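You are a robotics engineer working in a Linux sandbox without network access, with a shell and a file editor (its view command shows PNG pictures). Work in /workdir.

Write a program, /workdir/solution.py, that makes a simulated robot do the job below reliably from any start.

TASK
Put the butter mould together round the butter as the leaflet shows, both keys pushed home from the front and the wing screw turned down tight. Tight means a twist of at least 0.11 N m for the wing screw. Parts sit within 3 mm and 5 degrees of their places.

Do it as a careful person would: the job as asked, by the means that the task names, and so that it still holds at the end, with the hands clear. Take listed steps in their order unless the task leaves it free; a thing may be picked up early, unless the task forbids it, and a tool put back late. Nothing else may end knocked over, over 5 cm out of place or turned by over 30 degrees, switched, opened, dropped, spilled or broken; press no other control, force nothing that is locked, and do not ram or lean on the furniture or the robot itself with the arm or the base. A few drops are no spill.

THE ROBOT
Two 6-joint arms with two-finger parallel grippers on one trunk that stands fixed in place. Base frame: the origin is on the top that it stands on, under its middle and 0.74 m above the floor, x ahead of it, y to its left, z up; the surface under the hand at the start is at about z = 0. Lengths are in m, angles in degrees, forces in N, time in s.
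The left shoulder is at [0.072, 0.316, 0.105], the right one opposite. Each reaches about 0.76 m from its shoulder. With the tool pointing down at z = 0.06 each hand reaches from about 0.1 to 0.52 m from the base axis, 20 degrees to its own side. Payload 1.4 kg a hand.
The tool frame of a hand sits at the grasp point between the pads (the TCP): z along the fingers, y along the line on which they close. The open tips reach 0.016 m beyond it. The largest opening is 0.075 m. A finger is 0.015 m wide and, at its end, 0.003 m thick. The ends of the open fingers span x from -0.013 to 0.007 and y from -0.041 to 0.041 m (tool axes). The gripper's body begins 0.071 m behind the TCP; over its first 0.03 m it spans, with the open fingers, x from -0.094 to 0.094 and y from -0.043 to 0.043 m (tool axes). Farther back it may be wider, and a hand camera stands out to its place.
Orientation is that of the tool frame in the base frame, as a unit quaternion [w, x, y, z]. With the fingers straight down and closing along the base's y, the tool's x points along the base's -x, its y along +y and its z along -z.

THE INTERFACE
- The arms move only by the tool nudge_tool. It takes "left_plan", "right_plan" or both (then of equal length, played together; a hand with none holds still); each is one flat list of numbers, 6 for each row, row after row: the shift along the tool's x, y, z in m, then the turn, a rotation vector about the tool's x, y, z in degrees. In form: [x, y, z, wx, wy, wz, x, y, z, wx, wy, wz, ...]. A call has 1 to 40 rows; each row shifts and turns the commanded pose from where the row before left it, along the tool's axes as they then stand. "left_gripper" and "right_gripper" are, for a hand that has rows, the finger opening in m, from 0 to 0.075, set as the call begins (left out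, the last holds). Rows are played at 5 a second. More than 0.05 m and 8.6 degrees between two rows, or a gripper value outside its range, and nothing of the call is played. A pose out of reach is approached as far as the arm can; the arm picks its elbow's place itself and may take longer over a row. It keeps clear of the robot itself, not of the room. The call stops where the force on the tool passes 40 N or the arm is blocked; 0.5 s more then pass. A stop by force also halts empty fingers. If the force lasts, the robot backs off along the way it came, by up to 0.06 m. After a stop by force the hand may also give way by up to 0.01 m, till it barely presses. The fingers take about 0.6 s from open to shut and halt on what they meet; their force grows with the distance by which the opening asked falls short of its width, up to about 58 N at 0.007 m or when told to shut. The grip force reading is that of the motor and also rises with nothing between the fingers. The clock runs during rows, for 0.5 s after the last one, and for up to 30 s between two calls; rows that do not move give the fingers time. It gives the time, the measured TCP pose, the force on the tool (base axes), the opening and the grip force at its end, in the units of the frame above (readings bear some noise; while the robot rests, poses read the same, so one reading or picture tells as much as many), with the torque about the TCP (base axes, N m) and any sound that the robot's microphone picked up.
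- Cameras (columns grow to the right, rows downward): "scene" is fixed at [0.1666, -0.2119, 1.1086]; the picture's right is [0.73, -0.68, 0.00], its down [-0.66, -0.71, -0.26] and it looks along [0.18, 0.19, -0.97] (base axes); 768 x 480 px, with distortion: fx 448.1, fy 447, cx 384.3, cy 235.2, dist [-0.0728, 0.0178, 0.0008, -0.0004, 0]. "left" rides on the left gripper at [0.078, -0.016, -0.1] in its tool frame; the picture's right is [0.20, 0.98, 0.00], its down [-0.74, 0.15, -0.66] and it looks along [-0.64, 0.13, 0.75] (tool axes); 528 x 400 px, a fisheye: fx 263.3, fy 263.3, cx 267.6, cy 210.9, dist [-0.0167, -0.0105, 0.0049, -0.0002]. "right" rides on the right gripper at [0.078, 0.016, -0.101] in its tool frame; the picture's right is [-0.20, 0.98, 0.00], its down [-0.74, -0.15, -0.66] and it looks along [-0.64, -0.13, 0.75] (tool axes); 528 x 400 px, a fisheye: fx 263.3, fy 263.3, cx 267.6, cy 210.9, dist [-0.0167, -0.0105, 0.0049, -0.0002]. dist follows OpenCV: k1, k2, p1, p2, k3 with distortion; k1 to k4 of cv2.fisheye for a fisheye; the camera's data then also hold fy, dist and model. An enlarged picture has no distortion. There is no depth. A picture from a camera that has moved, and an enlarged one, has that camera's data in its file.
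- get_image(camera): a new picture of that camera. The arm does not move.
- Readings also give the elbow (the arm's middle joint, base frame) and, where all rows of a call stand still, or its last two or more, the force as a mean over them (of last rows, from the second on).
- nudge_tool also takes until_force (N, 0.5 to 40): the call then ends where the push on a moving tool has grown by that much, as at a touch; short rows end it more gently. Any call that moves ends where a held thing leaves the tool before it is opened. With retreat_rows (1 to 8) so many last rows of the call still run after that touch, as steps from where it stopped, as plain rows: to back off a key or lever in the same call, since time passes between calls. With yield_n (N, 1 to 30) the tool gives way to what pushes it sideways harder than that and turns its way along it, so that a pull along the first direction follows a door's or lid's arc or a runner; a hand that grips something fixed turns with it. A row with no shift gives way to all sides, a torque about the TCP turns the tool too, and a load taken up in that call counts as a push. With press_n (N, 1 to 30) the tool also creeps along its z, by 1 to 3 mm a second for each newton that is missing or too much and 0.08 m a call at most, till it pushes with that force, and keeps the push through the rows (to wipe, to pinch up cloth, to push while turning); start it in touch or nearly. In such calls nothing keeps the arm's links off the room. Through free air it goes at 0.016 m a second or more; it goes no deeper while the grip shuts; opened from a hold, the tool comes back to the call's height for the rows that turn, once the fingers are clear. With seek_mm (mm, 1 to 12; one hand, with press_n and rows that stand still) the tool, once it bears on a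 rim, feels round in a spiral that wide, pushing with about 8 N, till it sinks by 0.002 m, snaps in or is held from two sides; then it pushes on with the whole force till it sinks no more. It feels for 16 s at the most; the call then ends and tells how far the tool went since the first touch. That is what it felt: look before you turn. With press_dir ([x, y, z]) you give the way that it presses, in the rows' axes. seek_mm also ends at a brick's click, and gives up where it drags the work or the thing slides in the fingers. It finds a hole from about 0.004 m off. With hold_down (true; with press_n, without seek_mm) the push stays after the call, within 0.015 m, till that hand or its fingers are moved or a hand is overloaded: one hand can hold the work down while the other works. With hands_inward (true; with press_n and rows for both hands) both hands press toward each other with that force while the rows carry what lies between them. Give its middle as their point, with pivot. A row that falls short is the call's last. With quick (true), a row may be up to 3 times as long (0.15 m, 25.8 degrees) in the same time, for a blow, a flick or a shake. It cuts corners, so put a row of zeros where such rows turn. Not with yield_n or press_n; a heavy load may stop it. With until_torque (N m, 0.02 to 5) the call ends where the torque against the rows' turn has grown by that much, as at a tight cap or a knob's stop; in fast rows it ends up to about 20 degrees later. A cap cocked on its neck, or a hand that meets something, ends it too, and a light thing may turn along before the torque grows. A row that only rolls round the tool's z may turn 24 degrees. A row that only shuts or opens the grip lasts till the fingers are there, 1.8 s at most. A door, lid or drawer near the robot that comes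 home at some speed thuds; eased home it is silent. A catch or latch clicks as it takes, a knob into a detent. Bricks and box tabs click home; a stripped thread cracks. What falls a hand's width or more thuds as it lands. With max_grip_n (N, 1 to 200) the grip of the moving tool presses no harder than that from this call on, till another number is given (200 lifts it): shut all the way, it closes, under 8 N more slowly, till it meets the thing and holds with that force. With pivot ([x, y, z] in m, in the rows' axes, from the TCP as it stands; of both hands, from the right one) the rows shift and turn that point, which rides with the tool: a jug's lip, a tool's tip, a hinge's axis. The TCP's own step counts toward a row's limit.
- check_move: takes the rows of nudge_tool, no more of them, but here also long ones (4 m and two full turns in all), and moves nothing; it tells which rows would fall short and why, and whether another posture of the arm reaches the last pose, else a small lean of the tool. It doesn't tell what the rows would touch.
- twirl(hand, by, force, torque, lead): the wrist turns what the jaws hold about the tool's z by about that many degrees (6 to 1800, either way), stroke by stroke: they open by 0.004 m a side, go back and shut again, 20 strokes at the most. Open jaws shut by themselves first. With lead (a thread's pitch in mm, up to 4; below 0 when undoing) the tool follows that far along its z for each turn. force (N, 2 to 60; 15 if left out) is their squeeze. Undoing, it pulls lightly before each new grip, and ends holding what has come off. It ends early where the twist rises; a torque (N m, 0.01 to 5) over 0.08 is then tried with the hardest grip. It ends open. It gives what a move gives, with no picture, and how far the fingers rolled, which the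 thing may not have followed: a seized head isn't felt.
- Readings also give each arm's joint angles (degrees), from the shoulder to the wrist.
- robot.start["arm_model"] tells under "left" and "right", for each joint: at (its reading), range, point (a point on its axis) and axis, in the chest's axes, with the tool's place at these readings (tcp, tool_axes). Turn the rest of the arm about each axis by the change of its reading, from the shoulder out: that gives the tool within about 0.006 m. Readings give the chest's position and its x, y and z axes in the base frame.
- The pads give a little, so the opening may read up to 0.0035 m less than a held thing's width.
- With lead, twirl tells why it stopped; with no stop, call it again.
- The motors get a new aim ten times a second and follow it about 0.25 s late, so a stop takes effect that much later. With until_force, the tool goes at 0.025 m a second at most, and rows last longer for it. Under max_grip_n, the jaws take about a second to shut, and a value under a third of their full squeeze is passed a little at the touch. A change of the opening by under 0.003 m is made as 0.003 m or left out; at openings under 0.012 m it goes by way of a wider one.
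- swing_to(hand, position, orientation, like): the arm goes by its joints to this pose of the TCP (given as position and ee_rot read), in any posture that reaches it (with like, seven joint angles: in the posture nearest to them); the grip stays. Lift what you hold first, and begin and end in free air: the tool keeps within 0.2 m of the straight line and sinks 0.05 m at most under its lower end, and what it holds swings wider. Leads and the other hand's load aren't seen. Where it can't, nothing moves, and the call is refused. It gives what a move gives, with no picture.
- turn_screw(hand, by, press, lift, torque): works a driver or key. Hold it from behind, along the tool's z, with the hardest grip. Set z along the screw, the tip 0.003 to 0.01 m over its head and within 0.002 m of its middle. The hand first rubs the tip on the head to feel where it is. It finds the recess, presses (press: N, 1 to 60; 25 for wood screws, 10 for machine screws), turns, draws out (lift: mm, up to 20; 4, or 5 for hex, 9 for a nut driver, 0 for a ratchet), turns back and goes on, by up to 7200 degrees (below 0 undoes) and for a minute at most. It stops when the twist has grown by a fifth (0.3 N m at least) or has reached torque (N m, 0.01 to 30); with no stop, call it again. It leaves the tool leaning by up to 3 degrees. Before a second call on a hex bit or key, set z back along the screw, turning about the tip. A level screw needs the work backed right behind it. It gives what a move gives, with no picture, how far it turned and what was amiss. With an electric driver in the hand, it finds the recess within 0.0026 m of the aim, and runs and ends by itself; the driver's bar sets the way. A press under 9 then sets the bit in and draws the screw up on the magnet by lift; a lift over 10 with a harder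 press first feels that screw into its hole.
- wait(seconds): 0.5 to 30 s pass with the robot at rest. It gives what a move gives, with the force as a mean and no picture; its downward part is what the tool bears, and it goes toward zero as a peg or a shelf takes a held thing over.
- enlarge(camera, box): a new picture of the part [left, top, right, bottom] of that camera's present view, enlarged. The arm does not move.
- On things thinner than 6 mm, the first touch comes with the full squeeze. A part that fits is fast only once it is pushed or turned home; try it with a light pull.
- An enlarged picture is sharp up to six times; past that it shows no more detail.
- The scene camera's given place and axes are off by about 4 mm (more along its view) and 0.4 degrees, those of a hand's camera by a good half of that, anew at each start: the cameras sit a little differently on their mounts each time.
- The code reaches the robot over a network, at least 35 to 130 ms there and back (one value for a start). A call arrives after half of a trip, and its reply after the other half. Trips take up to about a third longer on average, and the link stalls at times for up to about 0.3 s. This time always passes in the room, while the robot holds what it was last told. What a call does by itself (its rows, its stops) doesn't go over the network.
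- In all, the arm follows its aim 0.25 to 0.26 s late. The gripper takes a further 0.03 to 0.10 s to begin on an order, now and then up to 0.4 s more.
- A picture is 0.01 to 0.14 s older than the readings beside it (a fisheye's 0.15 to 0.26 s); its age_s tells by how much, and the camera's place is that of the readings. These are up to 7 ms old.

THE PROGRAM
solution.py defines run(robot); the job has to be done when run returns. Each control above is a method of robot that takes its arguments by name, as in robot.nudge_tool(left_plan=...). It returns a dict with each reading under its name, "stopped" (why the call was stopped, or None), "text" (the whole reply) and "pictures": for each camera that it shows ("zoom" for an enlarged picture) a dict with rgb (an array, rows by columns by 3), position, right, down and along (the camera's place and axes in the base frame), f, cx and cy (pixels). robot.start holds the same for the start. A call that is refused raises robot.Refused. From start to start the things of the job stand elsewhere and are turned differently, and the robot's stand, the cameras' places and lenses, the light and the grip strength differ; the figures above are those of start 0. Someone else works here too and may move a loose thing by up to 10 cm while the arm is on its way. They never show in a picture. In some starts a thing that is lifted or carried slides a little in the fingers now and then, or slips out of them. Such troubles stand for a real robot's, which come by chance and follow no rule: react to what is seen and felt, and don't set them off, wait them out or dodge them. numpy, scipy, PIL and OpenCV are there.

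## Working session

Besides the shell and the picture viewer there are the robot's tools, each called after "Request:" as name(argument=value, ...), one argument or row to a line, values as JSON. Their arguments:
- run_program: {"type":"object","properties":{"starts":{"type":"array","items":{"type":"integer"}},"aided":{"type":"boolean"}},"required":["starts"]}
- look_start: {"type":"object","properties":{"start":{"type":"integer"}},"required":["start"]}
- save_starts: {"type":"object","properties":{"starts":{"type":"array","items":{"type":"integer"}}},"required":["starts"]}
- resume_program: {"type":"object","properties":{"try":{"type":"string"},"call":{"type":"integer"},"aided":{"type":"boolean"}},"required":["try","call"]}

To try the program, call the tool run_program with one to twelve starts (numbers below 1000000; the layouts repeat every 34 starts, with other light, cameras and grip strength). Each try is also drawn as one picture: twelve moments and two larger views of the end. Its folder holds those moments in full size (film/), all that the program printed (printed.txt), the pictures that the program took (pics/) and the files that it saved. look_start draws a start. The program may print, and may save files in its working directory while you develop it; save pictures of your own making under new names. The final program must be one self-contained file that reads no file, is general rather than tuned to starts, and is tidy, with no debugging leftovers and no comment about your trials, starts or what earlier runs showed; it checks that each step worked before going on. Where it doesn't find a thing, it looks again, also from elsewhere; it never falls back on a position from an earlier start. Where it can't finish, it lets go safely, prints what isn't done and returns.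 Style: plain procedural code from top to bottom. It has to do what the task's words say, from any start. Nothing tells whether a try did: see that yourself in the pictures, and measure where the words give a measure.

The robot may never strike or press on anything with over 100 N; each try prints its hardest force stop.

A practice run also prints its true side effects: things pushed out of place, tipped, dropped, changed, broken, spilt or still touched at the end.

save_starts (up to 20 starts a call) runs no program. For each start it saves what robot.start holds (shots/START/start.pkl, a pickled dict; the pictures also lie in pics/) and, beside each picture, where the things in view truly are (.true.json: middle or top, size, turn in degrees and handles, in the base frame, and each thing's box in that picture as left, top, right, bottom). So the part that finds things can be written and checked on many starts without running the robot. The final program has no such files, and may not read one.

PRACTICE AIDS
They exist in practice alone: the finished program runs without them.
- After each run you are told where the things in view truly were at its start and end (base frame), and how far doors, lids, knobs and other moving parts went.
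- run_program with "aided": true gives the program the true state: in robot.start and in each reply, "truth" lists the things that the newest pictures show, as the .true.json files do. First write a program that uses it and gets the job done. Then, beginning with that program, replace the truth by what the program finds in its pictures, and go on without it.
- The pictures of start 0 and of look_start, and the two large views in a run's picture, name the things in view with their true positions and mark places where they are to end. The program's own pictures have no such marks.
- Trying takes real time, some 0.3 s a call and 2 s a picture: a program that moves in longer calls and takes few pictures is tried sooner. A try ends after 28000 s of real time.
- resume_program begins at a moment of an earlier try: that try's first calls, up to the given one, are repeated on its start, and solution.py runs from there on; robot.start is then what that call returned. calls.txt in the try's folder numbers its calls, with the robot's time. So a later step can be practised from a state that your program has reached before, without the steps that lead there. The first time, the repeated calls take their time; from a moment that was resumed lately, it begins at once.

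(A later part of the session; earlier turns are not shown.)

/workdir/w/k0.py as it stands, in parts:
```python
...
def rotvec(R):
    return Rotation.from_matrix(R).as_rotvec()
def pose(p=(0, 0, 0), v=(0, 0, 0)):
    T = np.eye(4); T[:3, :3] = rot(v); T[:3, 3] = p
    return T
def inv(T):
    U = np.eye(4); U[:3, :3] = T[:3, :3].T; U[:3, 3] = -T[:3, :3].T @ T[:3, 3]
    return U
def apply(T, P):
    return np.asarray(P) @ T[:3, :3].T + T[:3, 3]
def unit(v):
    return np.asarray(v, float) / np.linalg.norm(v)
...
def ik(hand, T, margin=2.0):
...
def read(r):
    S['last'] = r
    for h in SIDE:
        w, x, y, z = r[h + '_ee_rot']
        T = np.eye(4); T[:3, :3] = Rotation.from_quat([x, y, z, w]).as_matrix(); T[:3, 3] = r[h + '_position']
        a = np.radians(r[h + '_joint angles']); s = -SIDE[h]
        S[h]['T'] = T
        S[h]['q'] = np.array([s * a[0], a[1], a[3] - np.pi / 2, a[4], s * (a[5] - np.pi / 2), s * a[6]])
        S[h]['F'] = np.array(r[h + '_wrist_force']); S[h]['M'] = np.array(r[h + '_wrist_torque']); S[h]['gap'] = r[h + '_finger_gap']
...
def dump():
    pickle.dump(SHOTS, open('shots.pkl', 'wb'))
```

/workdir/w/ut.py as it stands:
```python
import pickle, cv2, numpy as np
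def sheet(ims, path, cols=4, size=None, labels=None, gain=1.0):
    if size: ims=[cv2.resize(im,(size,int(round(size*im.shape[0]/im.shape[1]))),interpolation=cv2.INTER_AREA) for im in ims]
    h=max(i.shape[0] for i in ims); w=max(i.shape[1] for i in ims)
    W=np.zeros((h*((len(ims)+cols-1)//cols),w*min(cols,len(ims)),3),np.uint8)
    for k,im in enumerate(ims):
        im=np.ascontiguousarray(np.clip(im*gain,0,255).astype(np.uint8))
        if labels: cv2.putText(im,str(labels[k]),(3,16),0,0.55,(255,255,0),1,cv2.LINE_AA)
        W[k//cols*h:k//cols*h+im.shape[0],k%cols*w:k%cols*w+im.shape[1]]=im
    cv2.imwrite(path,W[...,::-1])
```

View /workdir/w/a.png

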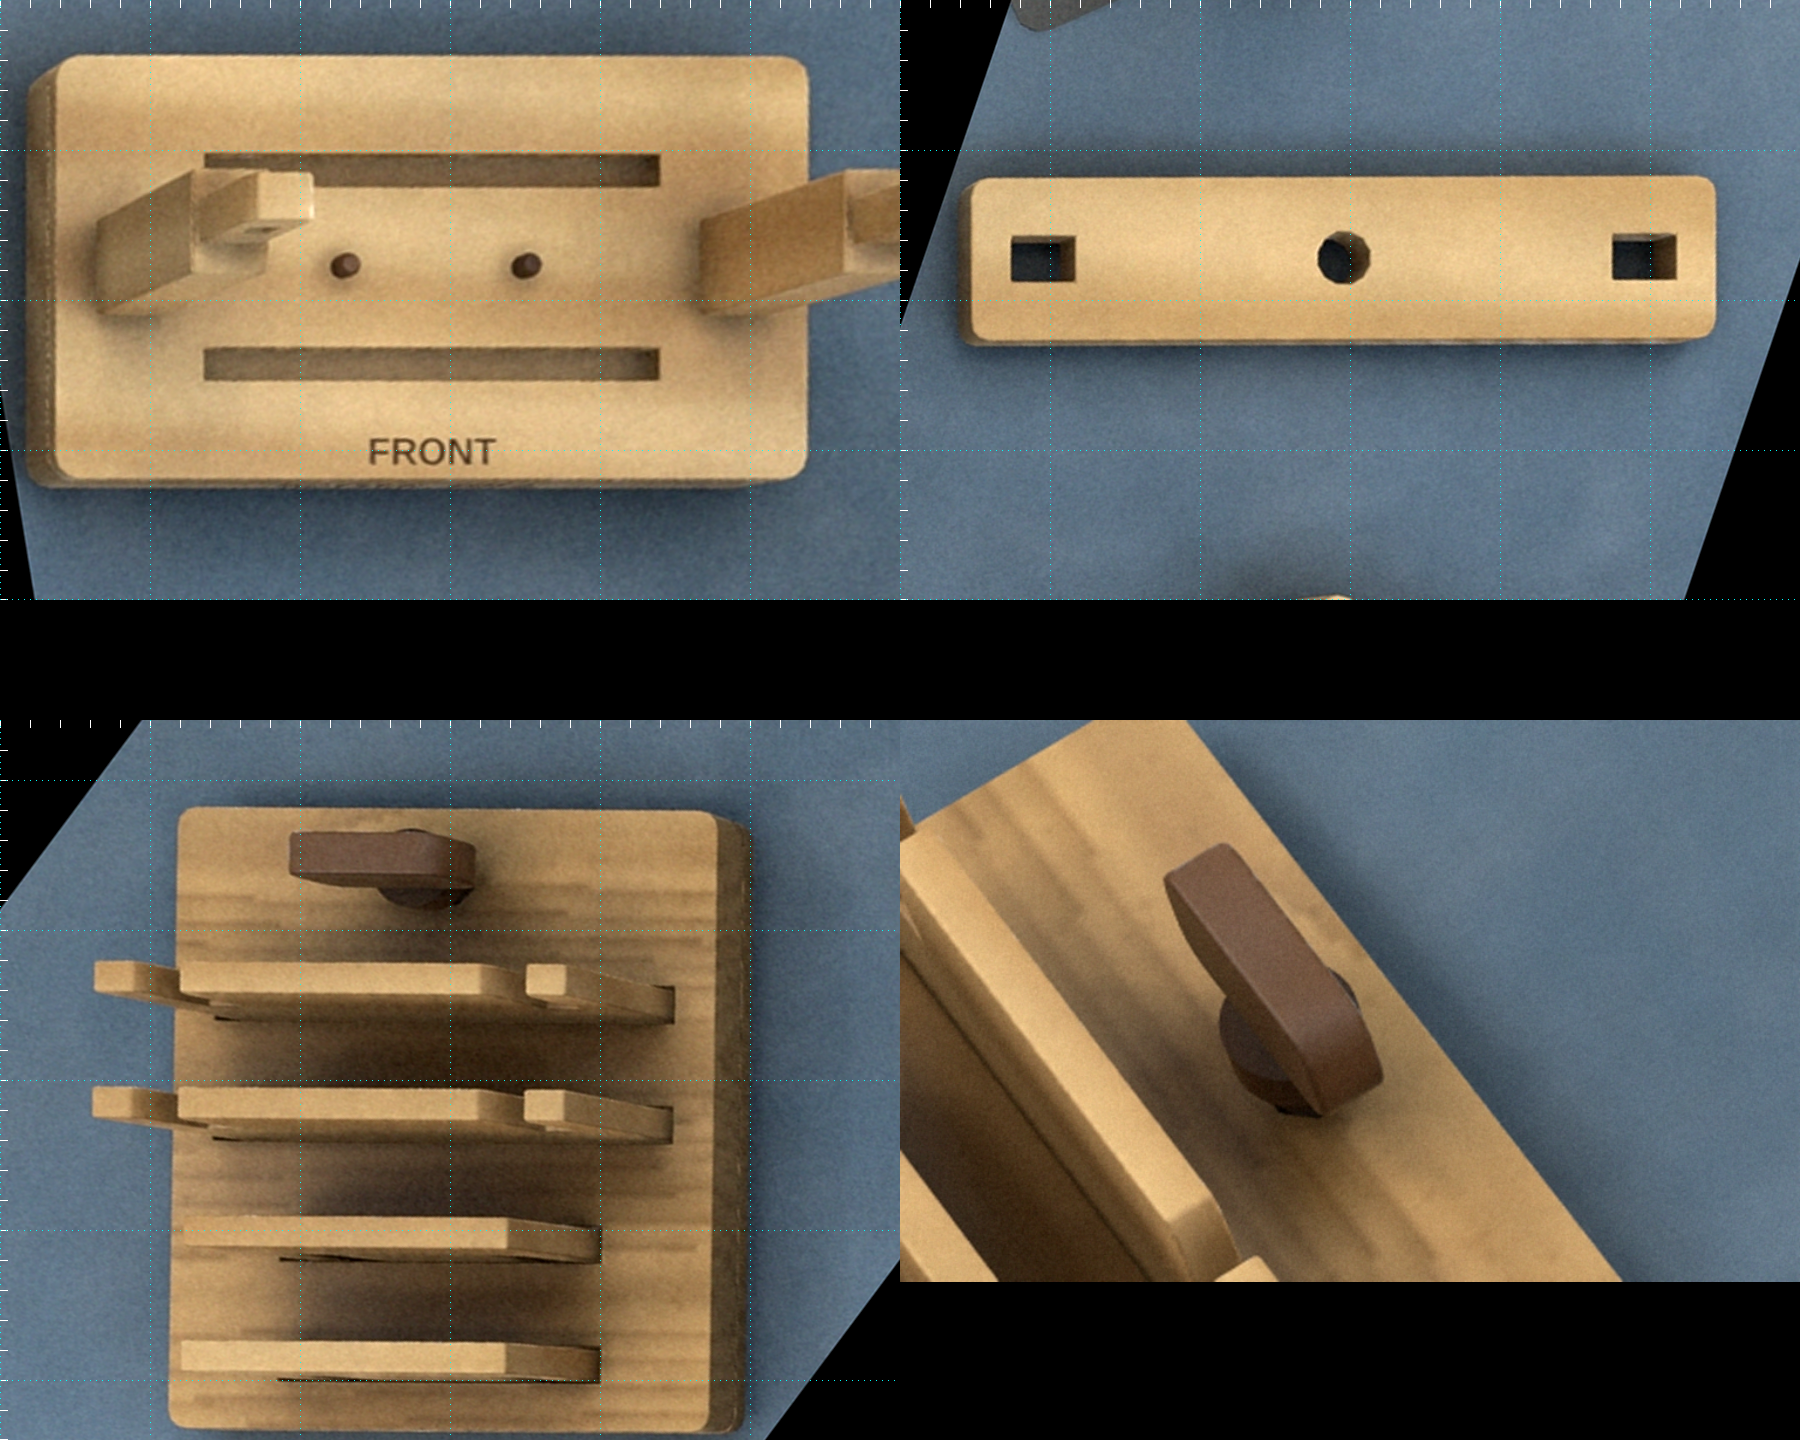

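```bash
cd /workdir; cat > w/v0.py <<'EOF'
def rect(w, h, r=0.0, at=(0, 0), n=5):
    pts = []
    for k, (sx, sy) in enumerate(((1, 1), (-1, 1), (-1, -1), (1, -1))):
        for a in (np.linspace(0, 1, n) if r else (0,)):
            t = (k + a) * np.pi / 2
            pts.append((at[0] + sx * (w / 2 - r) + r * np.cos(t), at[1] + sy * (h / 2 - r) + r * np.sin(t)))
    return np.array(pts)
def disc(r, at=(0, 0), n=24):
    t = np.arange(n) * 2 * np.pi / n
    return np.c_[at[0] + r * np.cos(t), at[1] + r * np.sin(t)]
def mirrored(half):
    half = np.array(half, float)
    return np.vstack([half, half[::-1] * (-1, 1)])
AXES = {'z': np.eye(3), 'y': np.array([[1, 0, 0], [0, 0, -1], [0, 1, 0.0]]), 'x': np.array([[0, 0, 1], [1, 0, 0], [0, 1, 0.0]])}
def prism(outline, lo, hi, axis='z', holes=(), bevel=0.0):
    loops = [np.array(outline, float) / 1000] + [np.array(h, float)[::-1] / 1000 for h in holes]
    return dict(R=AXES[axis], loops=loops, lo=lo / 1000, hi=hi / 1000, bevel=bevel / 1000, a=np.vstack(loops),
                b=np.vstack([np.roll(l, -1, 0) for l in loops]))
def in_outline(pr, xy):
    a, b = pr['a'], pr['b']
    y = xy[:, 1:2]
    cross = a[:, 0] + (y - a[:, 1]) * (b[:, 0] - a[:, 0]) / (b[:, 1] - a[:, 1] + 1e-15)
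    return (((a[:, 1] > y) != (b[:, 1] > y)) & (xy[:, :1] < cross)).sum(1) % 2 == 1
def inside(prisms, P):
    hit = np.zeros(len(P), bool)
    for pr in prisms:
        L = P @ pr['R']
        i = np.flatnonzero((L[:, 2] > pr['lo']) & (L[:, 2] < pr['hi']) & ~hit)
        hit[i] = in_outline(pr, L[i, :2])
    return hit
def blocked(prisms, P, eye):
    hit = np.zeros(len(P), bool)
    for pr in prisms:
        L, d = P @ pr['R'], (eye - P) @ pr['R'] + 1e-12
        t0, t1 = (np.append(pr['a'].min(0), pr['lo']) - L) / d, (np.append(pr['a'].max(0), pr['hi']) - L) / d
        near, far = np.maximum(np.minimum(t0, t1).max(1), 0), np.minimum(np.maximum(t0, t1).min(1), 1)
        i = np.flatnonzero((near < far) & ~hit)
        if len(i):
            p, v = L[i, :2] + d[i, :2] * near[i, None], d[i, :2] * (far - near)[i, None]
            e, w = pr['b'] - pr['a'], pr['a'] - p[:, None]
            det = v[:, :1] * e[:, 1] - v[:, 1:] * e[:, 0] + 1e-18
            s, u = (w[..., 0] * e[:, 1] - w[..., 1] * e[:, 0]) / det, (w[..., 0] * v[:, 1:] - w[..., 1] * v[:, :1]) / det
            hit[i] = ((s > 0) & (s < 1) & (u >= 0) & (u <= 1)).any(1) | in_outline(pr, p + v / 2)
    return hit
def shape(prisms, step=0.0015, counts=None, keep=None):
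    rows = []; made = []
    def edge(pr, a, b, n1, n2, bevel, smooth):
        size = np.linalg.norm(b - a)
        n = max(1, int(size / step)) if counts is None else counts[len(made)]
        made.append(n)
        for u in (np.arange(n) + 0.5) / n:
            rows.append(np.r_[pr['R'] @ (a + (b - a) * u), pr['R'] @ (b - a) / size, pr['R'] @ n1, pr['R'] @ n2, bevel, smooth])
    up = np.array([0, 0, 1.0])
    for pr in prisms:
        for k, loop in enumerate(pr['loops']):
            V = np.c_[loop, np.zeros(len(loop))]
            N = [unit(np.cross(b - a, up)) for a, b in zip(V, np.roll(V, -1, 0))]
            bevel = 0 if k else pr['bevel']
            for i, (a, b) in enumerate(zip(V, np.roll(V, -1, 0))):
                edge(pr, a + up * pr['lo'], b + up * pr['lo'], N[i], -up, bevel, 0)
                edge(pr, a + up * pr['hi'], b + up * pr['hi'], N[i], up, bevel, 0)
                convex = np.cross(N[i - 1], N[i])[2] > 0
                edge(pr, a + up * pr['lo'], a + up * pr['hi'], N[i - 1], N[i], bevel * convex, N[i - 1] @ N[i] > 0.86)
    E = np.array(rows)
    P, D, N1 = E[:, :3], E[:, 3:6], E[:, 6:9]
    ring = [N1 * np.cos(t) + np.cross(D, N1) * np.sin(t) for t in (np.arange(16) + 0.5) * np.pi / 8]
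    solid = np.array([inside(prisms, P + 0.0003 * r) for r in ring])
    filled = solid.sum(0)
    out = -sum(r * s[:, None] for r, s in zip(ring, solid))
    out /= np.linalg.norm(out, axis=1, keepdims=True) + 1e-9
    if keep is None: keep = (filled < 15) & ((filled != 8) | (E[:, 13] > 0))
    box = np.vstack([np.c_[pr['a'], np.full(len(pr['a']), z)] @ pr['R'].T for pr in prisms for z in (pr['lo'], pr['hi'])])
    return dict(prisms=prisms, P=P[keep], D=D[keep], N1=N1[keep], N2=E[keep, 9:12], out=out[keep], smooth=E[keep, 13] > 0,
                bevel=(E[:, 12] * (filled <= 8))[keep], lo=box.min(0), hi=box.max(0), counts=made, keep=keep)
def seen_points(sh, i, eye):
    P, D, N1, N2, r = (sh[k][i] for k in ('P', 'D', 'N1', 'N2', 'bevel'))
    v = eye - P
    f1, f2 = (N1 * v).sum(1) > 0, (N2 * v).sum(1) > 0
    m = np.cross(D, v); mid = N1 + N2
    m = np.where((f1 != f2)[:, None], m * np.sign((m * mid).sum(1))[:, None], mid)
    m /= np.linalg.norm(m, axis=1, keepdims=True) + 1e-12
    return P + r[:, None] * (m - mid / (1 + (N1 * N2).sum(1))[:, None]), f1 != f2
def lens(c, X):
    if c.get('model') == 'fisheye':
        r = np.hypot(X[..., 0], X[..., 1]) + 1e-12; t = np.arctan2(r, X[..., 2]); k = c['dist']
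        s = t * (1 + k[0] * t**2 + k[1] * t**4 + k[2] * t**6 + k[3] * t**8) / r
        x, y = s * X[..., 0], s * X[..., 1]
    else:
        z = np.maximum(X[..., 2], 1e-3); x, y = X[..., 0] / z, X[..., 1] / z
        if c.get('model') == 'radial':
            k = c['dist']; r2 = np.minimum(x * x + y * y, 2.0); s = 1 + k[0] * r2 + k[1] * r2**2 + k[4] * r2**3
            x, y = x * s + 2 * k[2] * x * y + k[3] * (r2 + 2 * x * x), y * s + k[2] * (r2 + 2 * y * y) + 2 * k[3] * x * y
    return np.stack([c['f'] * x + c['cx'], c.get('fy', c['f']) * y + c['cy']], -1)
def cam_pose(c):
    T = np.eye(4); U, _, V = np.linalg.svd(np.c_[c['right'], c['down'], c['along']]); T[:3, :3] = U @ V; T[:3, 3] = c['position']
    return T
def tone(c):
    if 'tone' not in c:
        c['tone'] = cv2.GaussianBlur(np.log(c['rgb'].astype(np.float32) + 20), (0, 0), 0.8)
    return c['tone']
def outline(c, C, sh, T, others, gap=4.0):
    eye = apply(inv(T), C[:3, 3]); M = inv(C) @ T
    P, rim = seen_points(sh, slice(None), eye)
    X = apply(M, P); uv = lens(c, X); H, W = c['rgb'].shape[:2]
    t = lens(c, X + 1e-4 * sh['D'] @ M[:3, :3].T) - uv
    size = np.linalg.norm(t, axis=1) + 1e-12
    ok = (rim | ~sh['smooth']) & (X[:, 2] > 0.015) & np.all((uv > 4) & (uv < (W - 5, H - 5)), 1)
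    if c.get('model') == 'fisheye': ok &= np.hypot(uv[:, 0] - c['cx'], uv[:, 1] - c['cy']) < 270
    run = np.cumsum(np.minimum(size * 15 / gap, 1))
    i = np.flatnonzero(ok & (np.diff(np.floor(run), prepend=0) > 0))
    Q = sh['P'][i] + 0.0002 * sh['out'][i]
    free = ~blocked(sh['prisms'], Q, eye)
    for other, U in others:
        free[free] = ~blocked(other['prisms'], apply(inv(U) @ T, Q[free]), apply(inv(U), C[:3, 3]))
    i = i[free]
    return dict(i=i, P=P[i], uv=uv[i], n=np.c_[-t[i, 1], t[i, 0]] / size[i, None], rim=rim[i])
def edge_offsets(c, uv, n, reach, many=4):
    s = np.arange(-reach - 2, reach + 3, dtype=np.float32)
    line = 0
    for along in (-2, 0, 2):
        xy = (uv[:, None] + n[:, None] * s[:, None] + along * np.c_[n[:, 1], -n[:, 0]][:, None]).astype(np.float32)
        line = line + cv2.remap(tone(c), xy[..., 0], xy[..., 1], cv2.INTER_LINEAR, borderMode=cv2.BORDER_REPLICATE) / 3
    g = np.linalg.norm(line[:, 2:] - line[:, :-2], axis=2)
    a, b, d = g[:, :-2], g[:, 1:-1], g[:, 2:]
    peak = np.where((b >= a) & (b > d), b, 0)
    at = s[2:-2] + 0.5 * (a - d) / np.minimum(a - 2 * b + d, -1e-6)
    best = np.argsort(-peak, 1)[:, :many]
    return np.take_along_axis(at, best, 1), np.take_along_axis(peak, best, 1)
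def edge_maps(c, blur):
    key = ('maps', blur)
    if key not in c:
        im = cv2.GaussianBlur(tone(c), (0, 0), 1.0)
        gx, gy = cv2.Sobel(im, cv2.CV_32F, 1, 0) / 4, cv2.Sobel(im, cv2.CV_32F, 0, 1) / 4
        xx, xy, yy = (gx * gx).sum(2), (gx * gy).sum(2), (gy * gy).sum(2)
        size = np.sqrt(xx + yy); angle = 0.5 * np.arctan2(2 * xy, xx - yy)
        power = size**2 / (size**2 + 0.06**2)
        k = cv2.getStructuringElement(cv2.MORPH_ELLIPSE, (2 * (blur // 2) + 1,) * 2)
        c[key] = np.array([cv2.GaussianBlur(cv2.dilate((power * np.cos(angle - a)**16).astype(np.float32), k), (0, 0), 0.5 + blur / 3) for a in np.arange(12) * np.pi / 12])
    return c[key]
def support(c, uv, n, blur):
    maps = edge_maps(c, blur); H, W = maps.shape[1:]
    k = np.round(np.arctan2(n[..., 1], n[..., 0]) * 12 / np.pi).astype(int) % 12
    u, v = (uv[..., 0] + 0.5).astype(int), (uv[..., 1] + 0.5).astype(int)
    return maps[k, np.clip(v, 0, H - 1), np.clip(u, 0, W - 1)] * ((u >= 0) & (u < W) & (v >= 0) & (v < H))
def draw(c, outs, scale=1):
    im = cv2.resize(np.clip(c['rgb'] * 1.25, 0, 255).astype(np.uint8), None, fx=scale, fy=scale, interpolation=cv2.INTER_CUBIC)
    for o in outs:
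        for k, p in enumerate((o['uv'] + 0.5) * scale - 0.5):
            good = o['w'][k] > 0.3 if 'w' in o else True
            cv2.circle(im, (int(p[0] * 16), int(p[1] * 16)), 12, (0, 255, 0) if good else (255, 0, 0), -1, cv2.LINE_AA, 4)
    return im
EOF
cat > w/dims.py <<'EOF'
DIM = dict(bh=28, br=8, gl=151.5, gw=11, gy=32.2, gd=8, px=100, pw=24, pd=32, sh=116, tw=20, td=14, th=156.5, tc=2.5, tcz=4, kw=8, kh=11, kz=141, pgx=30, pgr=4, pgh=5, bb=0.5, pb=1.0,
           hw=21.5, hd=15.5, hx=100, hr=8.5, barr=6, barb=0.5,
           nx=55.7, nw=11, nd=28, nc=2, ncz=3, lb=1.0, ex=32.2, ew=11, ed=28, eb=1.0,
           kl=20, sw=7, shh=9, sz=9, tl=11, tipw=3.5, kb=1.0, ksb=0.5,
           prh=14, bor=11, prb=1.0, pab=0.5, bub=2.5, ww=14, wh=22, wr=7, coh=8, wb=1.0, sr=8, dr=6, sl1=153, sl2=107, slw=12, db=0.5)
def build(name, d):
    d = type('D', (), d)
    if name == 'base':
        tenon = [(-d.tw / 2, d.sh), (d.tw / 2, d.sh), (d.tw / 2, d.th - d.tcz), (d.tw / 2 - d.tc, d.th), (d.tc - d.tw / 2, d.th), (-d.tw / 2, d.th - d.tcz)]
        return [prism(rect(250, 140, d.br), 0, d.bh - d.gd, bevel=d.bb), prism(rect(250, 140, d.br), d.bh - d.gd, d.bh, holes=[rect(d.gl, d.gw, at=(0, s * d.gy)) for s in (-1, 1)], bevel=d.bb)] + \
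            [p for s in (-1, 1) for p in (prism(rect(d.pw, d.pd, at=(s * d.px, 0)), d.bh, d.sh, bevel=d.pb),
                prism(np.add(tenon, (s * d.px, 0)), -d.td / 2, d.td / 2, 'y', [rect(d.kw, d.kh, at=(s * d.px, d.kz))], bevel=d.pb),
                prism(disc(d.pgr, (s * d.pgx, 0), 16), d.bh, d.bh + d.pgh))]
    if name == 'bar':
        return [prism(rect(248, 54, d.barr), 0, 16, holes=[rect(d.hw, d.hd, at=(s * d.hx, 0)) for s in (-1, 1)] + [disc(d.hr)], bevel=d.barb)]
    if name == 'side':
        a, b = d.nx + d.nw / 2, d.nx - d.nw / 2
        return [prism(mirrored([(75, 0), (75, 64), (a + d.nc, 64), (a, 64 - d.ncz), (a, 64 - d.nd), (b, 64 - d.nd), (b, 64 - d.ncz), (b - d.nc, 64)]), -5, 5, 'y', bevel=d.lb)]
    if name == 'end':
        a, b = d.ex + d.ew / 2, d.ex - d.ew / 2
        return [prism(mirrored([(b - 2, 0), (b, 3), (b, d.ed), (a, d.ed), (a, 3), (a + 2, 0), (52, 0), (52, 56)]), -5, 5, 'y', bevel=d.eb)]
    if name == 'key':
        y = d.kl - 26.5
        return [prism(rect(14, d.kl, at=(0, d.kl / 2 - 26.5)), 0, 18, bevel=d.kb), prism(mirrored([(d.sw / 2, y), (d.sw / 2, 26.5 - d.tl), (d.tipw / 2, 26.5)]), d.sz - d.shh / 2, d.sz + d.shh / 2, bevel=d.ksb)]
    if name == 'press':
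        return [prism(rect(98, 52), 0, d.prh, bevel=d.prb), prism(disc(d.bor), d.prh, 34, bevel=d.prb)]
    if name == 'pattern':
        return [prism(rect(98, 52), 0, 12, bevel=d.pab)]
    if name == 'butter':
        return [prism(rect(95, 50), 0, 32, bevel=d.bub)]
    if name == 'slab':
        return [prism(rect(130, 80), 0, 5, bevel=1)]
    if name == 'screw':
        return [prism(rect(50, d.wh, d.wr, (0, 54 - d.wh / 2)), -d.ww / 2, d.ww / 2, 'y', bevel=d.wb), prism(disc(13), 54 - d.wh - d.coh, 54 - d.wh), prism(disc(d.sr), 0, 54 - d.wh - d.coh)]
    if name == 'rack':
        return [prism(rect(180, 207, d.dr), 0, 5, bevel=d.db), prism(rect(180, 207, d.dr), 5, 19, holes=[rect(l, d.slw, at=(0, y)) for l, y in ((d.sl2, -81.5), (d.sl2, -41.5), (d.sl1, -1.5), (d.sl1, 38.5))], bevel=d.db)]
NAMES = {'mould base': 'base', 'pattern block': 'pattern', 'block of butter': 'butter', 'pressing block': 'press', 'long side': 'side', 'end board': 'end', 'wooden key': 'key', 'bridge bar': 'bar', 'wing screw': 'screw', 'drying block': 'rack', 'butter slab': 'slab'}
EOF
cat > w/t.py <<'EOF'
import sys,json; sys.path.insert(0,'w')
from ut import *
for f in ('k0','v0','dims'): exec(open(f'w/{f}.py').read())
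SH=pickle.load(open('runs/005_start0/shots.pkl','rb'))
t0=time.time()
shapes={n:shape(build(n,DIM)) for n in NAMES.values()}; print(time.time()-t0,{n:len(s['P']) for n,s in shapes.items()})
TR=json.load(open('shots/0/pics/000_scene.true.json'))['things']
B=[(shapes[NAMES[t['name']]],pose((*t['centre'][:2],t['foot_top_z'][0]),(0,0,np.radians(t['yaw'])))) for t in TR if t['name'] in NAMES]
ims=[]
for i in (15,20,25,53,63,73,89,104):
    c=SH[i]; t0=time.time()
    outs=[outline(c,cam_pose(c),sh,T,[b for b in B if b[1] is not T],2) for sh,T in B]
    print(time.time()-t0)
    ims.append(draw(c,outs))
sheet(ims,'w/a.png',4)
EOF
python3 w/t.py
```

```text
0.31002330780029297 {'base': 3784, 'pattern': 428, 'butter': 468, 'press': 792, 'side': 792, 'end': 650, 'key': 264, 'bar': 1532, 'screw': 972, 'rack': 2888, 'slab': 568}
0.02884817123413086
0.02738809585571289
0.027684688568115234
0.029689311981201172
0.02506232261657715
0.026462316513061523
0.028751850128173828
0.03222012519836426
```

View /workdir/w/a.png

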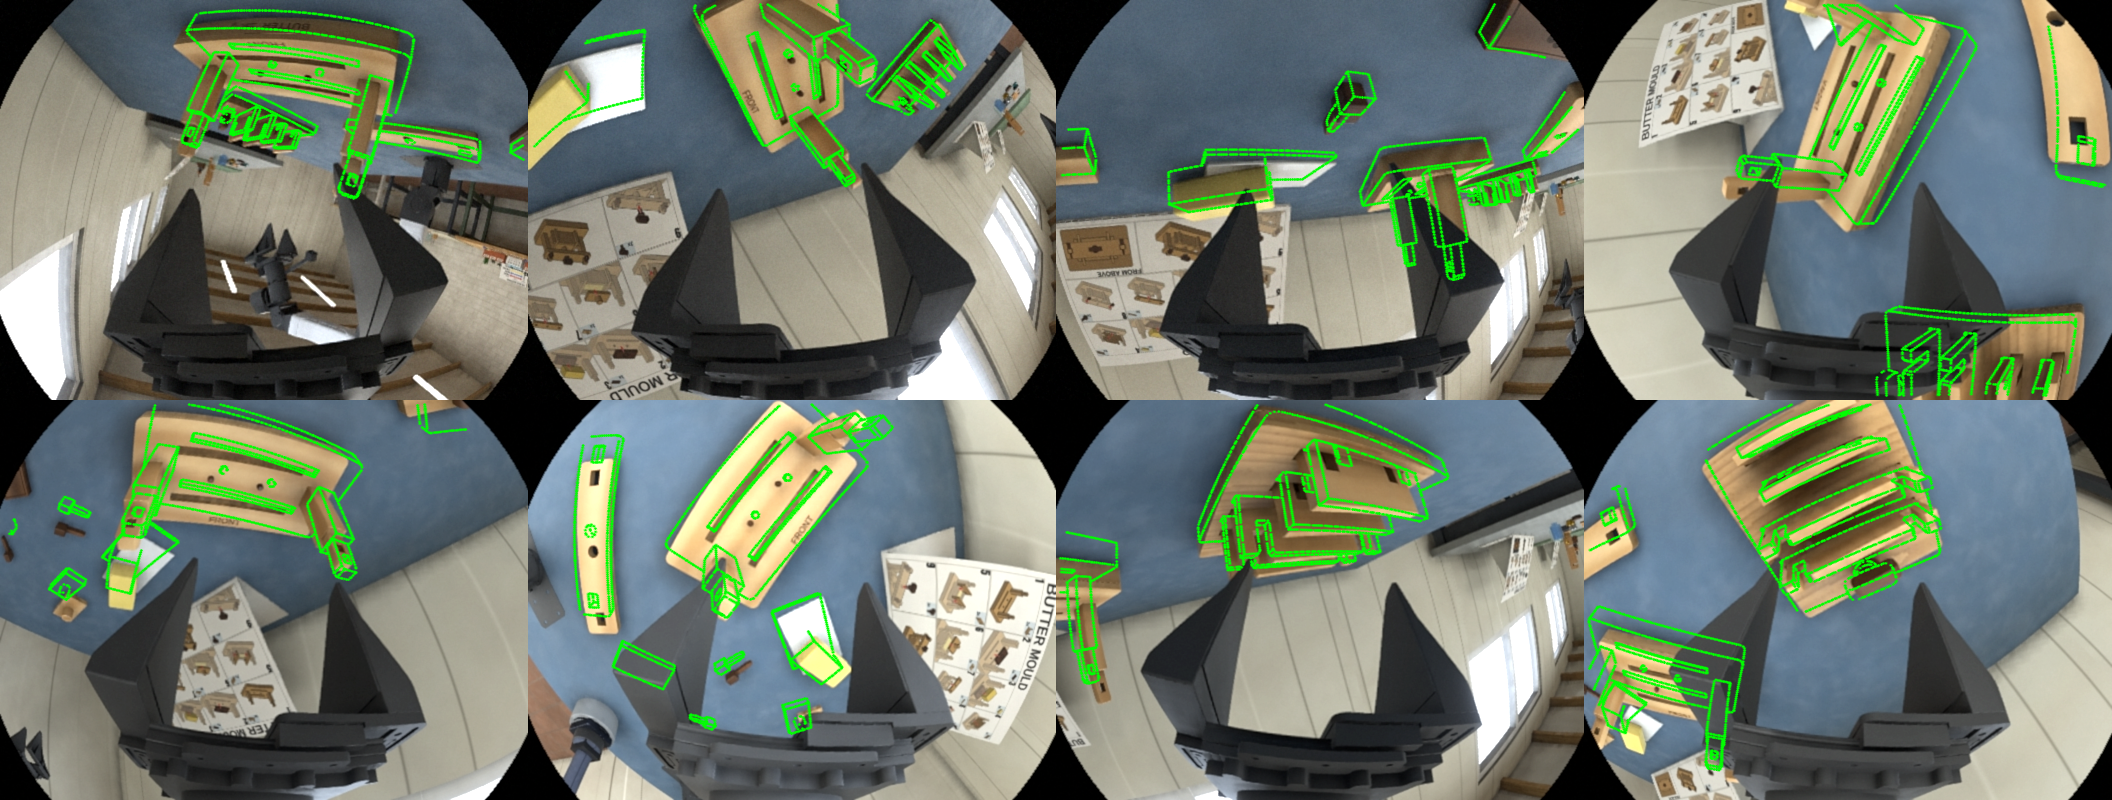

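```bash
cd /workdir; cat > w/v1.py <<'EOF'
def linearise(views, shapes, place, x, gap, only=None, spot=None):
    cams, poses = place(x)
    moved = [place(x + 1e-5 * e) for e in np.eye(len(x))]
    terms = []
    for k, c in enumerate(views):
        for name in (only or poses):
            o = outline(c, cams[k], shapes[name], poses[name], [(shapes[m], poses[m]) for m in poses if m != name], gap)
            if len(o['i']) < 3: continue
            M = inv(cams[k]) @ poses[name]
            dM = np.array([(inv(a[k]) @ b[name] - M)[:3] for a, b in moved]) / 1e-5
            X = apply(M, o['P'])
            dU = np.stack([lens(c, X + 1e-6 * e) - o['uv'] for e in np.eye(3)], -1) / 1e-6
            o.update(view=k, name=name, M=M, dU=dU, J=dU @ np.einsum('pij,nj->nip', dM, np.c_[o['P'], np.ones(len(X))]), scale=c['f'] / np.linalg.norm(X, axis=1))
            terms.append(o)
    return terms
def search(views, shapes, place, x, spread, only=None, blurs=(15, 9, 9, 5, 5, 3), many=1200, gap=9):
    terms = linearise(views, shapes, place, x, gap, only)
    rng = np.random.default_rng(0)
    if not terms: return x
    Z = rng.normal(size=(many, len(x))); Z[0] = 0
    J = np.concatenate([o['J'].reshape(-1, len(x)) for o in terms]) * spread
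    w, V = np.linalg.eigh(J.T @ J / len(J))
    for blur in blurs:
        score = sum(support(views[o['view']], o['uv'] + np.moveaxis(o['J'] @ (Z * spread).T, 2, 0), o['n'], blur).sum(1) for o in terms)
        score = score / (len(J) / 2) - 0.004 * (Z**2).sum(1)
        best = Z[np.argsort(-score)[:many // 30]]
        Z = np.repeat(best, 30, 0) + (rng.normal(size=(many, len(x))) * np.minimum(0.5, 0.25 * blur / np.sqrt(np.abs(w) + 1e-9))) @ V.T
        Z[::30] = best
    return x + best[0] * spread
def match(o, views, reach):
    o['at'], o['power'] = edge_offsets(views[o['view']], o['uv'], o['n'], reach)
    o['A'] = np.einsum('ni,nip->np', o['n'], o['J'])
def weigh(o, step, tol):
    r = o['at'] - (o['A'] @ step)[:, None]
    sd = np.hypot(tol, 0.00015 * o['scale'])
    good = o['power']**2 / (o['power']**2 + 0.06**2) * np.exp(-0.5 * (r / (1.5 * sd[:, None]))**2)
    k = good.argmax(1)[:, None]
    o['w'], o['r'] = np.take_along_axis(good, k, 1)[:, 0], np.take_along_axis(r, k, 1)[:, 0]
    return o['w'] / (3 * sd)**2
def refine(views, shapes, place, x, spread, only=None, tols=(4, 2, 1, 0.5), gap=5):
    for tol in tols:
        terms = linearise(views, shapes, place, x, gap, only)
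        for o in terms: match(o, views, int(3 * tol + 3))
        step = np.zeros(len(x))
        for _ in range(6):
            H, g = np.diag(1 / spread**2), -(x + step) / spread**2
            for o in terms:
                A = o['A'].T * weigh(o, step, tol)
                H, g = H + A @ o['A'], g + A @ o['r']
            step = step + np.linalg.solve(H, g)
        x = x + step
    return x, terms, H
EOF
cat > w/t.py <<'EOF'
import sys,json; sys.path.insert(0,'w')
from ut import *
for f in ('k0','v0','v1','dims'): exec(open(f'w/{f}.py').read())
SH=pickle.load(open('runs/005_start0/shots.pkl','rb'))
shapes={n:shape(build(n,DIM)) for n in NAMES.values()}
TR=json.load(open('shots/0/pics/000_scene.true.json'))['things']
P0={};SHP={}
for t in TR:
    if t['name'] in NAMES:
        n=NAMES[t['name']]; k=n+'2' if n in P0 else n
        P0[k]=pose((*t['centre'][:2],t['foot_top_z'][0]),(0,0,np.radians(t['yaw']))); SHP[k]=shapes[n]
groups=[]
for i,c in enumerate(SH):
    if c['tag'].startswith('full'): groups.append([i])
    else: groups[-1].append(i)
ims=[];out=[]
np.set_printoptions(precision=1,suppress=True,linewidth=200)
for g in groups:
    c=SH[g[0]]; t0=time.time(); C0=cam_pose(c)
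    place=lambda x:([C0@pose(x[:3],x[3:])]*len(g),P0)
    sp=np.r_[[.008]*3,[.05]*3] if c['cam']!='scene' else np.r_[[.004]*3,[.008]*3]
    x=search([c],SHP,place,np.zeros(6),sp)
    x,terms,H=refine([c],SHP,place,x,sp,tols=(3,1.5,1))
    C=place(x)[0][0]; out.append((g,C))
    if c['cam']!='scene':
        T=c['arms'][c['cam']]['T']; E=inv(T)@C@inv(C0)@T
        print(g[0],c['cam'],np.degrees(c['arms'][c['cam']]['q']).round(),'tcp err',E[:3,3]*1e3,np.degrees(rotvec(E[:3,:3])),'dq',np.degrees(ik(c['cam'],T@E,-20)-ik(c['cam'],T,-20)),'%.2f'%np.concatenate([o['w'] for o in terms]).mean())
    for cc in (c,): 
        for k in list(cc): 
            if k=='tone' or isinstance(k,tuple): del cc[k]
    ims.append(draw(c,terms))
pickle.dump((out,P0),open('w/init005.pkl','wb'))
sheet(ims[1::3],'w/a.png',5,400)
EOF
time python3 w/t.py
```

```text
15 right [ 33.  37. -36.  53. -46. -82.] tcp err [ 6.2 10.3  4.8] [-1.2  0.1  3.7] dq [-0.   0.1  1.5  0.  -0.1  2.5] 0.79
20 right [ 41.  42. -54.  65. -20.  15.] tcp err [3.5 0.7 2.4] [0.9 0.8 2.8] dq [ 0.3  0.5 -0.5  0.9  0.8  2.7] 0.79
25 right [45. -3. 39. 12. -0.  1.] tcp err [3.8 1.9 1.8] [0.2 0.9 1.9] dq [ 0.2  0.6 -0.1  0.4  0.4  2.1] 0.62
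27 right [ 50.  40. -28.  82.  20.  56.] tcp err [-1.   1.7  7.3] [ 1.1 -0.4  2.8] dq [-0.1  0.7  0.4 -0.4  1.   3. ] 0.66
29 right [53. 26. -5. 54. 14.  0.] tcp err [4.1 2.  6.1] [0.7 0.9 2.7] dq [ 0.   0.6  0.7 -0.4  0.6  3. ] 0.61
31 right [ 65. -14.  43.  23.   0.  14.] tcp err [5.2 1.9 2.8] [0.7 1.5 2. ] dq [ 0.6  1.1 -0.4  0.9  0.7  2.5] 0.69
33 right [ 70. -13.  42.  23.  -0. -13.] tcp err [7.3 3.3 3. ] [0.1 1.5 2.4] dq [0.2 0.6 0.5 0.3 0.5 2.6] 0.66
35 right [ 61.  29. -12.  83.   3.  77.] tcp err [-2.7  4.2  5.8] [ 1.6 -0.2  3.1] dq [-0.1  2.  -1.4  1.   0.5  3. ] 0.71
37 right [ 74.  32. -18.  76.   9.   2.] tcp err [4.1 2.9 8. ] [0.5 1.4 2.9] dq [ 0.1  0.5  1.3 -0.4  0.5  3.2] 0.58
39 right [ 11. -12.  38.  26.  -1.  -8.] tcp err [-2.2  4.  -0.4] [0.1 1.  2.4] dq [ 0.7  1.  -1.6  1.5  0.7  2.9] 0.75
41 right [  8.  32. -21.  82.   7.  46.] tcp err [-1.8  5.2 -0.7] [ 0.1 -0.   2.8] dq [ 0.2  1.  -1.6  0.7  0.1  3. ] 0.83
43 right [  4.  32. -19.  76.  -8.   0.] tcp err [-3.   4.1 -1.2] [0.1 1.9 3. ] dq [ 0.2  2.9 -4.6  3.5 -0.   3. ] 0.81
45 right [40. 14.  8. 34. 19.  5.] tcp err [2.7 5.3 0.7] [1.  0.7 1.7] dq [ 0.9  0.7 -0.5  0.8  1.5  2.8] 0.75
47 right [  9.  32.  -8.  46. -41.   1.] tcp err [-0.9  4.1 -1.4] [0.9 0.4 2.9] dq [ 0.3  0.1 -1.1  1.3  1.   3. ] 0.77
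49 right [ 23.  38. -33.  76.  -2.  63.] tcp err [-3.3  2.2  1.2] [ 0.6 -0.1  2.7] dq [-0.2  1.2 -1.8  1.1  0.3  2.5] 0.87
51 right [ 40.  44. -43.  79.   4. -66.] tcp err [2.1 6.5 5. ] [-1.1  1.4  2.8] dq [0.2 0.6 0.4 0.6 0.8 3.1] 0.63
53 left [38. 24.  0. 83. 57.  1.] tcp err [ 1.7 12.9 11.2] [-4.3  1.4  4.6] dq [-2.1  0.1  0.8 -1.6 -3.8  3. ] 0.71
58 left [30.  1. 11. 65. 46.  3.] tcp err [5.3 7.7 8. ] [-3.9  1.1  4.9] dq [-2.3 -0.8  1.4 -1.6 -4.5  2.6] 0.79
63 left [ -9.  11. -25.  84.   3.  32.] tcp err [-2.3  3.8 -0.6] [-2.3  2.4  5.3] dq [-1.9  1.2 -1.6  1.1 -3.8  3.5] 0.76
68 left [-10.  12. -25.  85.  -3.  -9.] tcp err [-2.2  2.8 -0.1] [-3.4  0.3  5.5] dq [-1.9  1.5 -2.1  1.5 -3.9  3.7] 0.78
73 left [-30.  11. -18.  85. -16.  81.] tcp err [-1.3  8.  -3.5] [-0.3  2.6  5.5] dq [-1.5  1.2 -1.4  0.8 -3.   4. ] 0.75
78 left [  9.   3.  -9.  83.  15. -82.] tcp err [-0.2  6.3  6.8] [-2.  -3.4  5.5] dq [-2.3  0.7 -0.4  0.6 -4.2  3.5] 0.82
83 left [57. 19. 28. 85. 26.  2.] tcp err [3.8 8.  5.4] [-5.2  0.6  4.9] dq [-2.8 -0.9  0.8 -0.5 -3.4  2.8] 0.83
85 left [-9. -6. 20. 84.  1.  2.] tcp err [-4.7  6.4 -2.4] [-3.7  0.8  5.5] dq [-2.1  1.5 -1.5  0.6 -3.4  3.5] 0.70
87 left [-60.   2.  22.  86. -16.  42.] tcp err [-3.3 13.4 -6. ] [-3.5  2.1  5.4] dq [-1.6  1.2 -1.3 -0.4 -3.4  4.1] 0.78
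89 left [ 37. -25.  49.  17.  -0.  25.] tcp err [ 3.6 -0.7 -4.8] [-2.4  2.   4.8] dq [-3.1 -0.9  0.4  1.3 -5.3  2.7] 0.81
94 left [54.  4. 10. 50. 17.  0.] tcp err [7.6 2.4 1.2] [-2.9  1.5  4.7] dq [-1.8 -0.5  0.7  0.8 -3.7  3.3] 0.81
99 left [ 20.  12.   1.  58. -28.   0.] tcp err [ 0.5  1.4 -6.7] [-3.2  0.4  5.3] dq [-2.2  0.5 -0.7  1.7 -3.9  2.7] 0.84
104 left [ 27.  30. -30.  83.  -9.  66.] tcp err [-6.8 -1.3 -4.2] [-1.1  3.2  5.8] dq [-2.5 -0.3  0.8  0.2 -3.7  3.2] 0.72
109 left [ 50.  31. -30.  85.   7. -55.] tcp err [5.  7.9 5. ] [-3.5 -1.8  5.3] dq [-1.8  0.1  0.5  0.9 -3.6  3.6] 0.81
real	0m30.438s
user	0m29.700s
sys	0m0.740s
```

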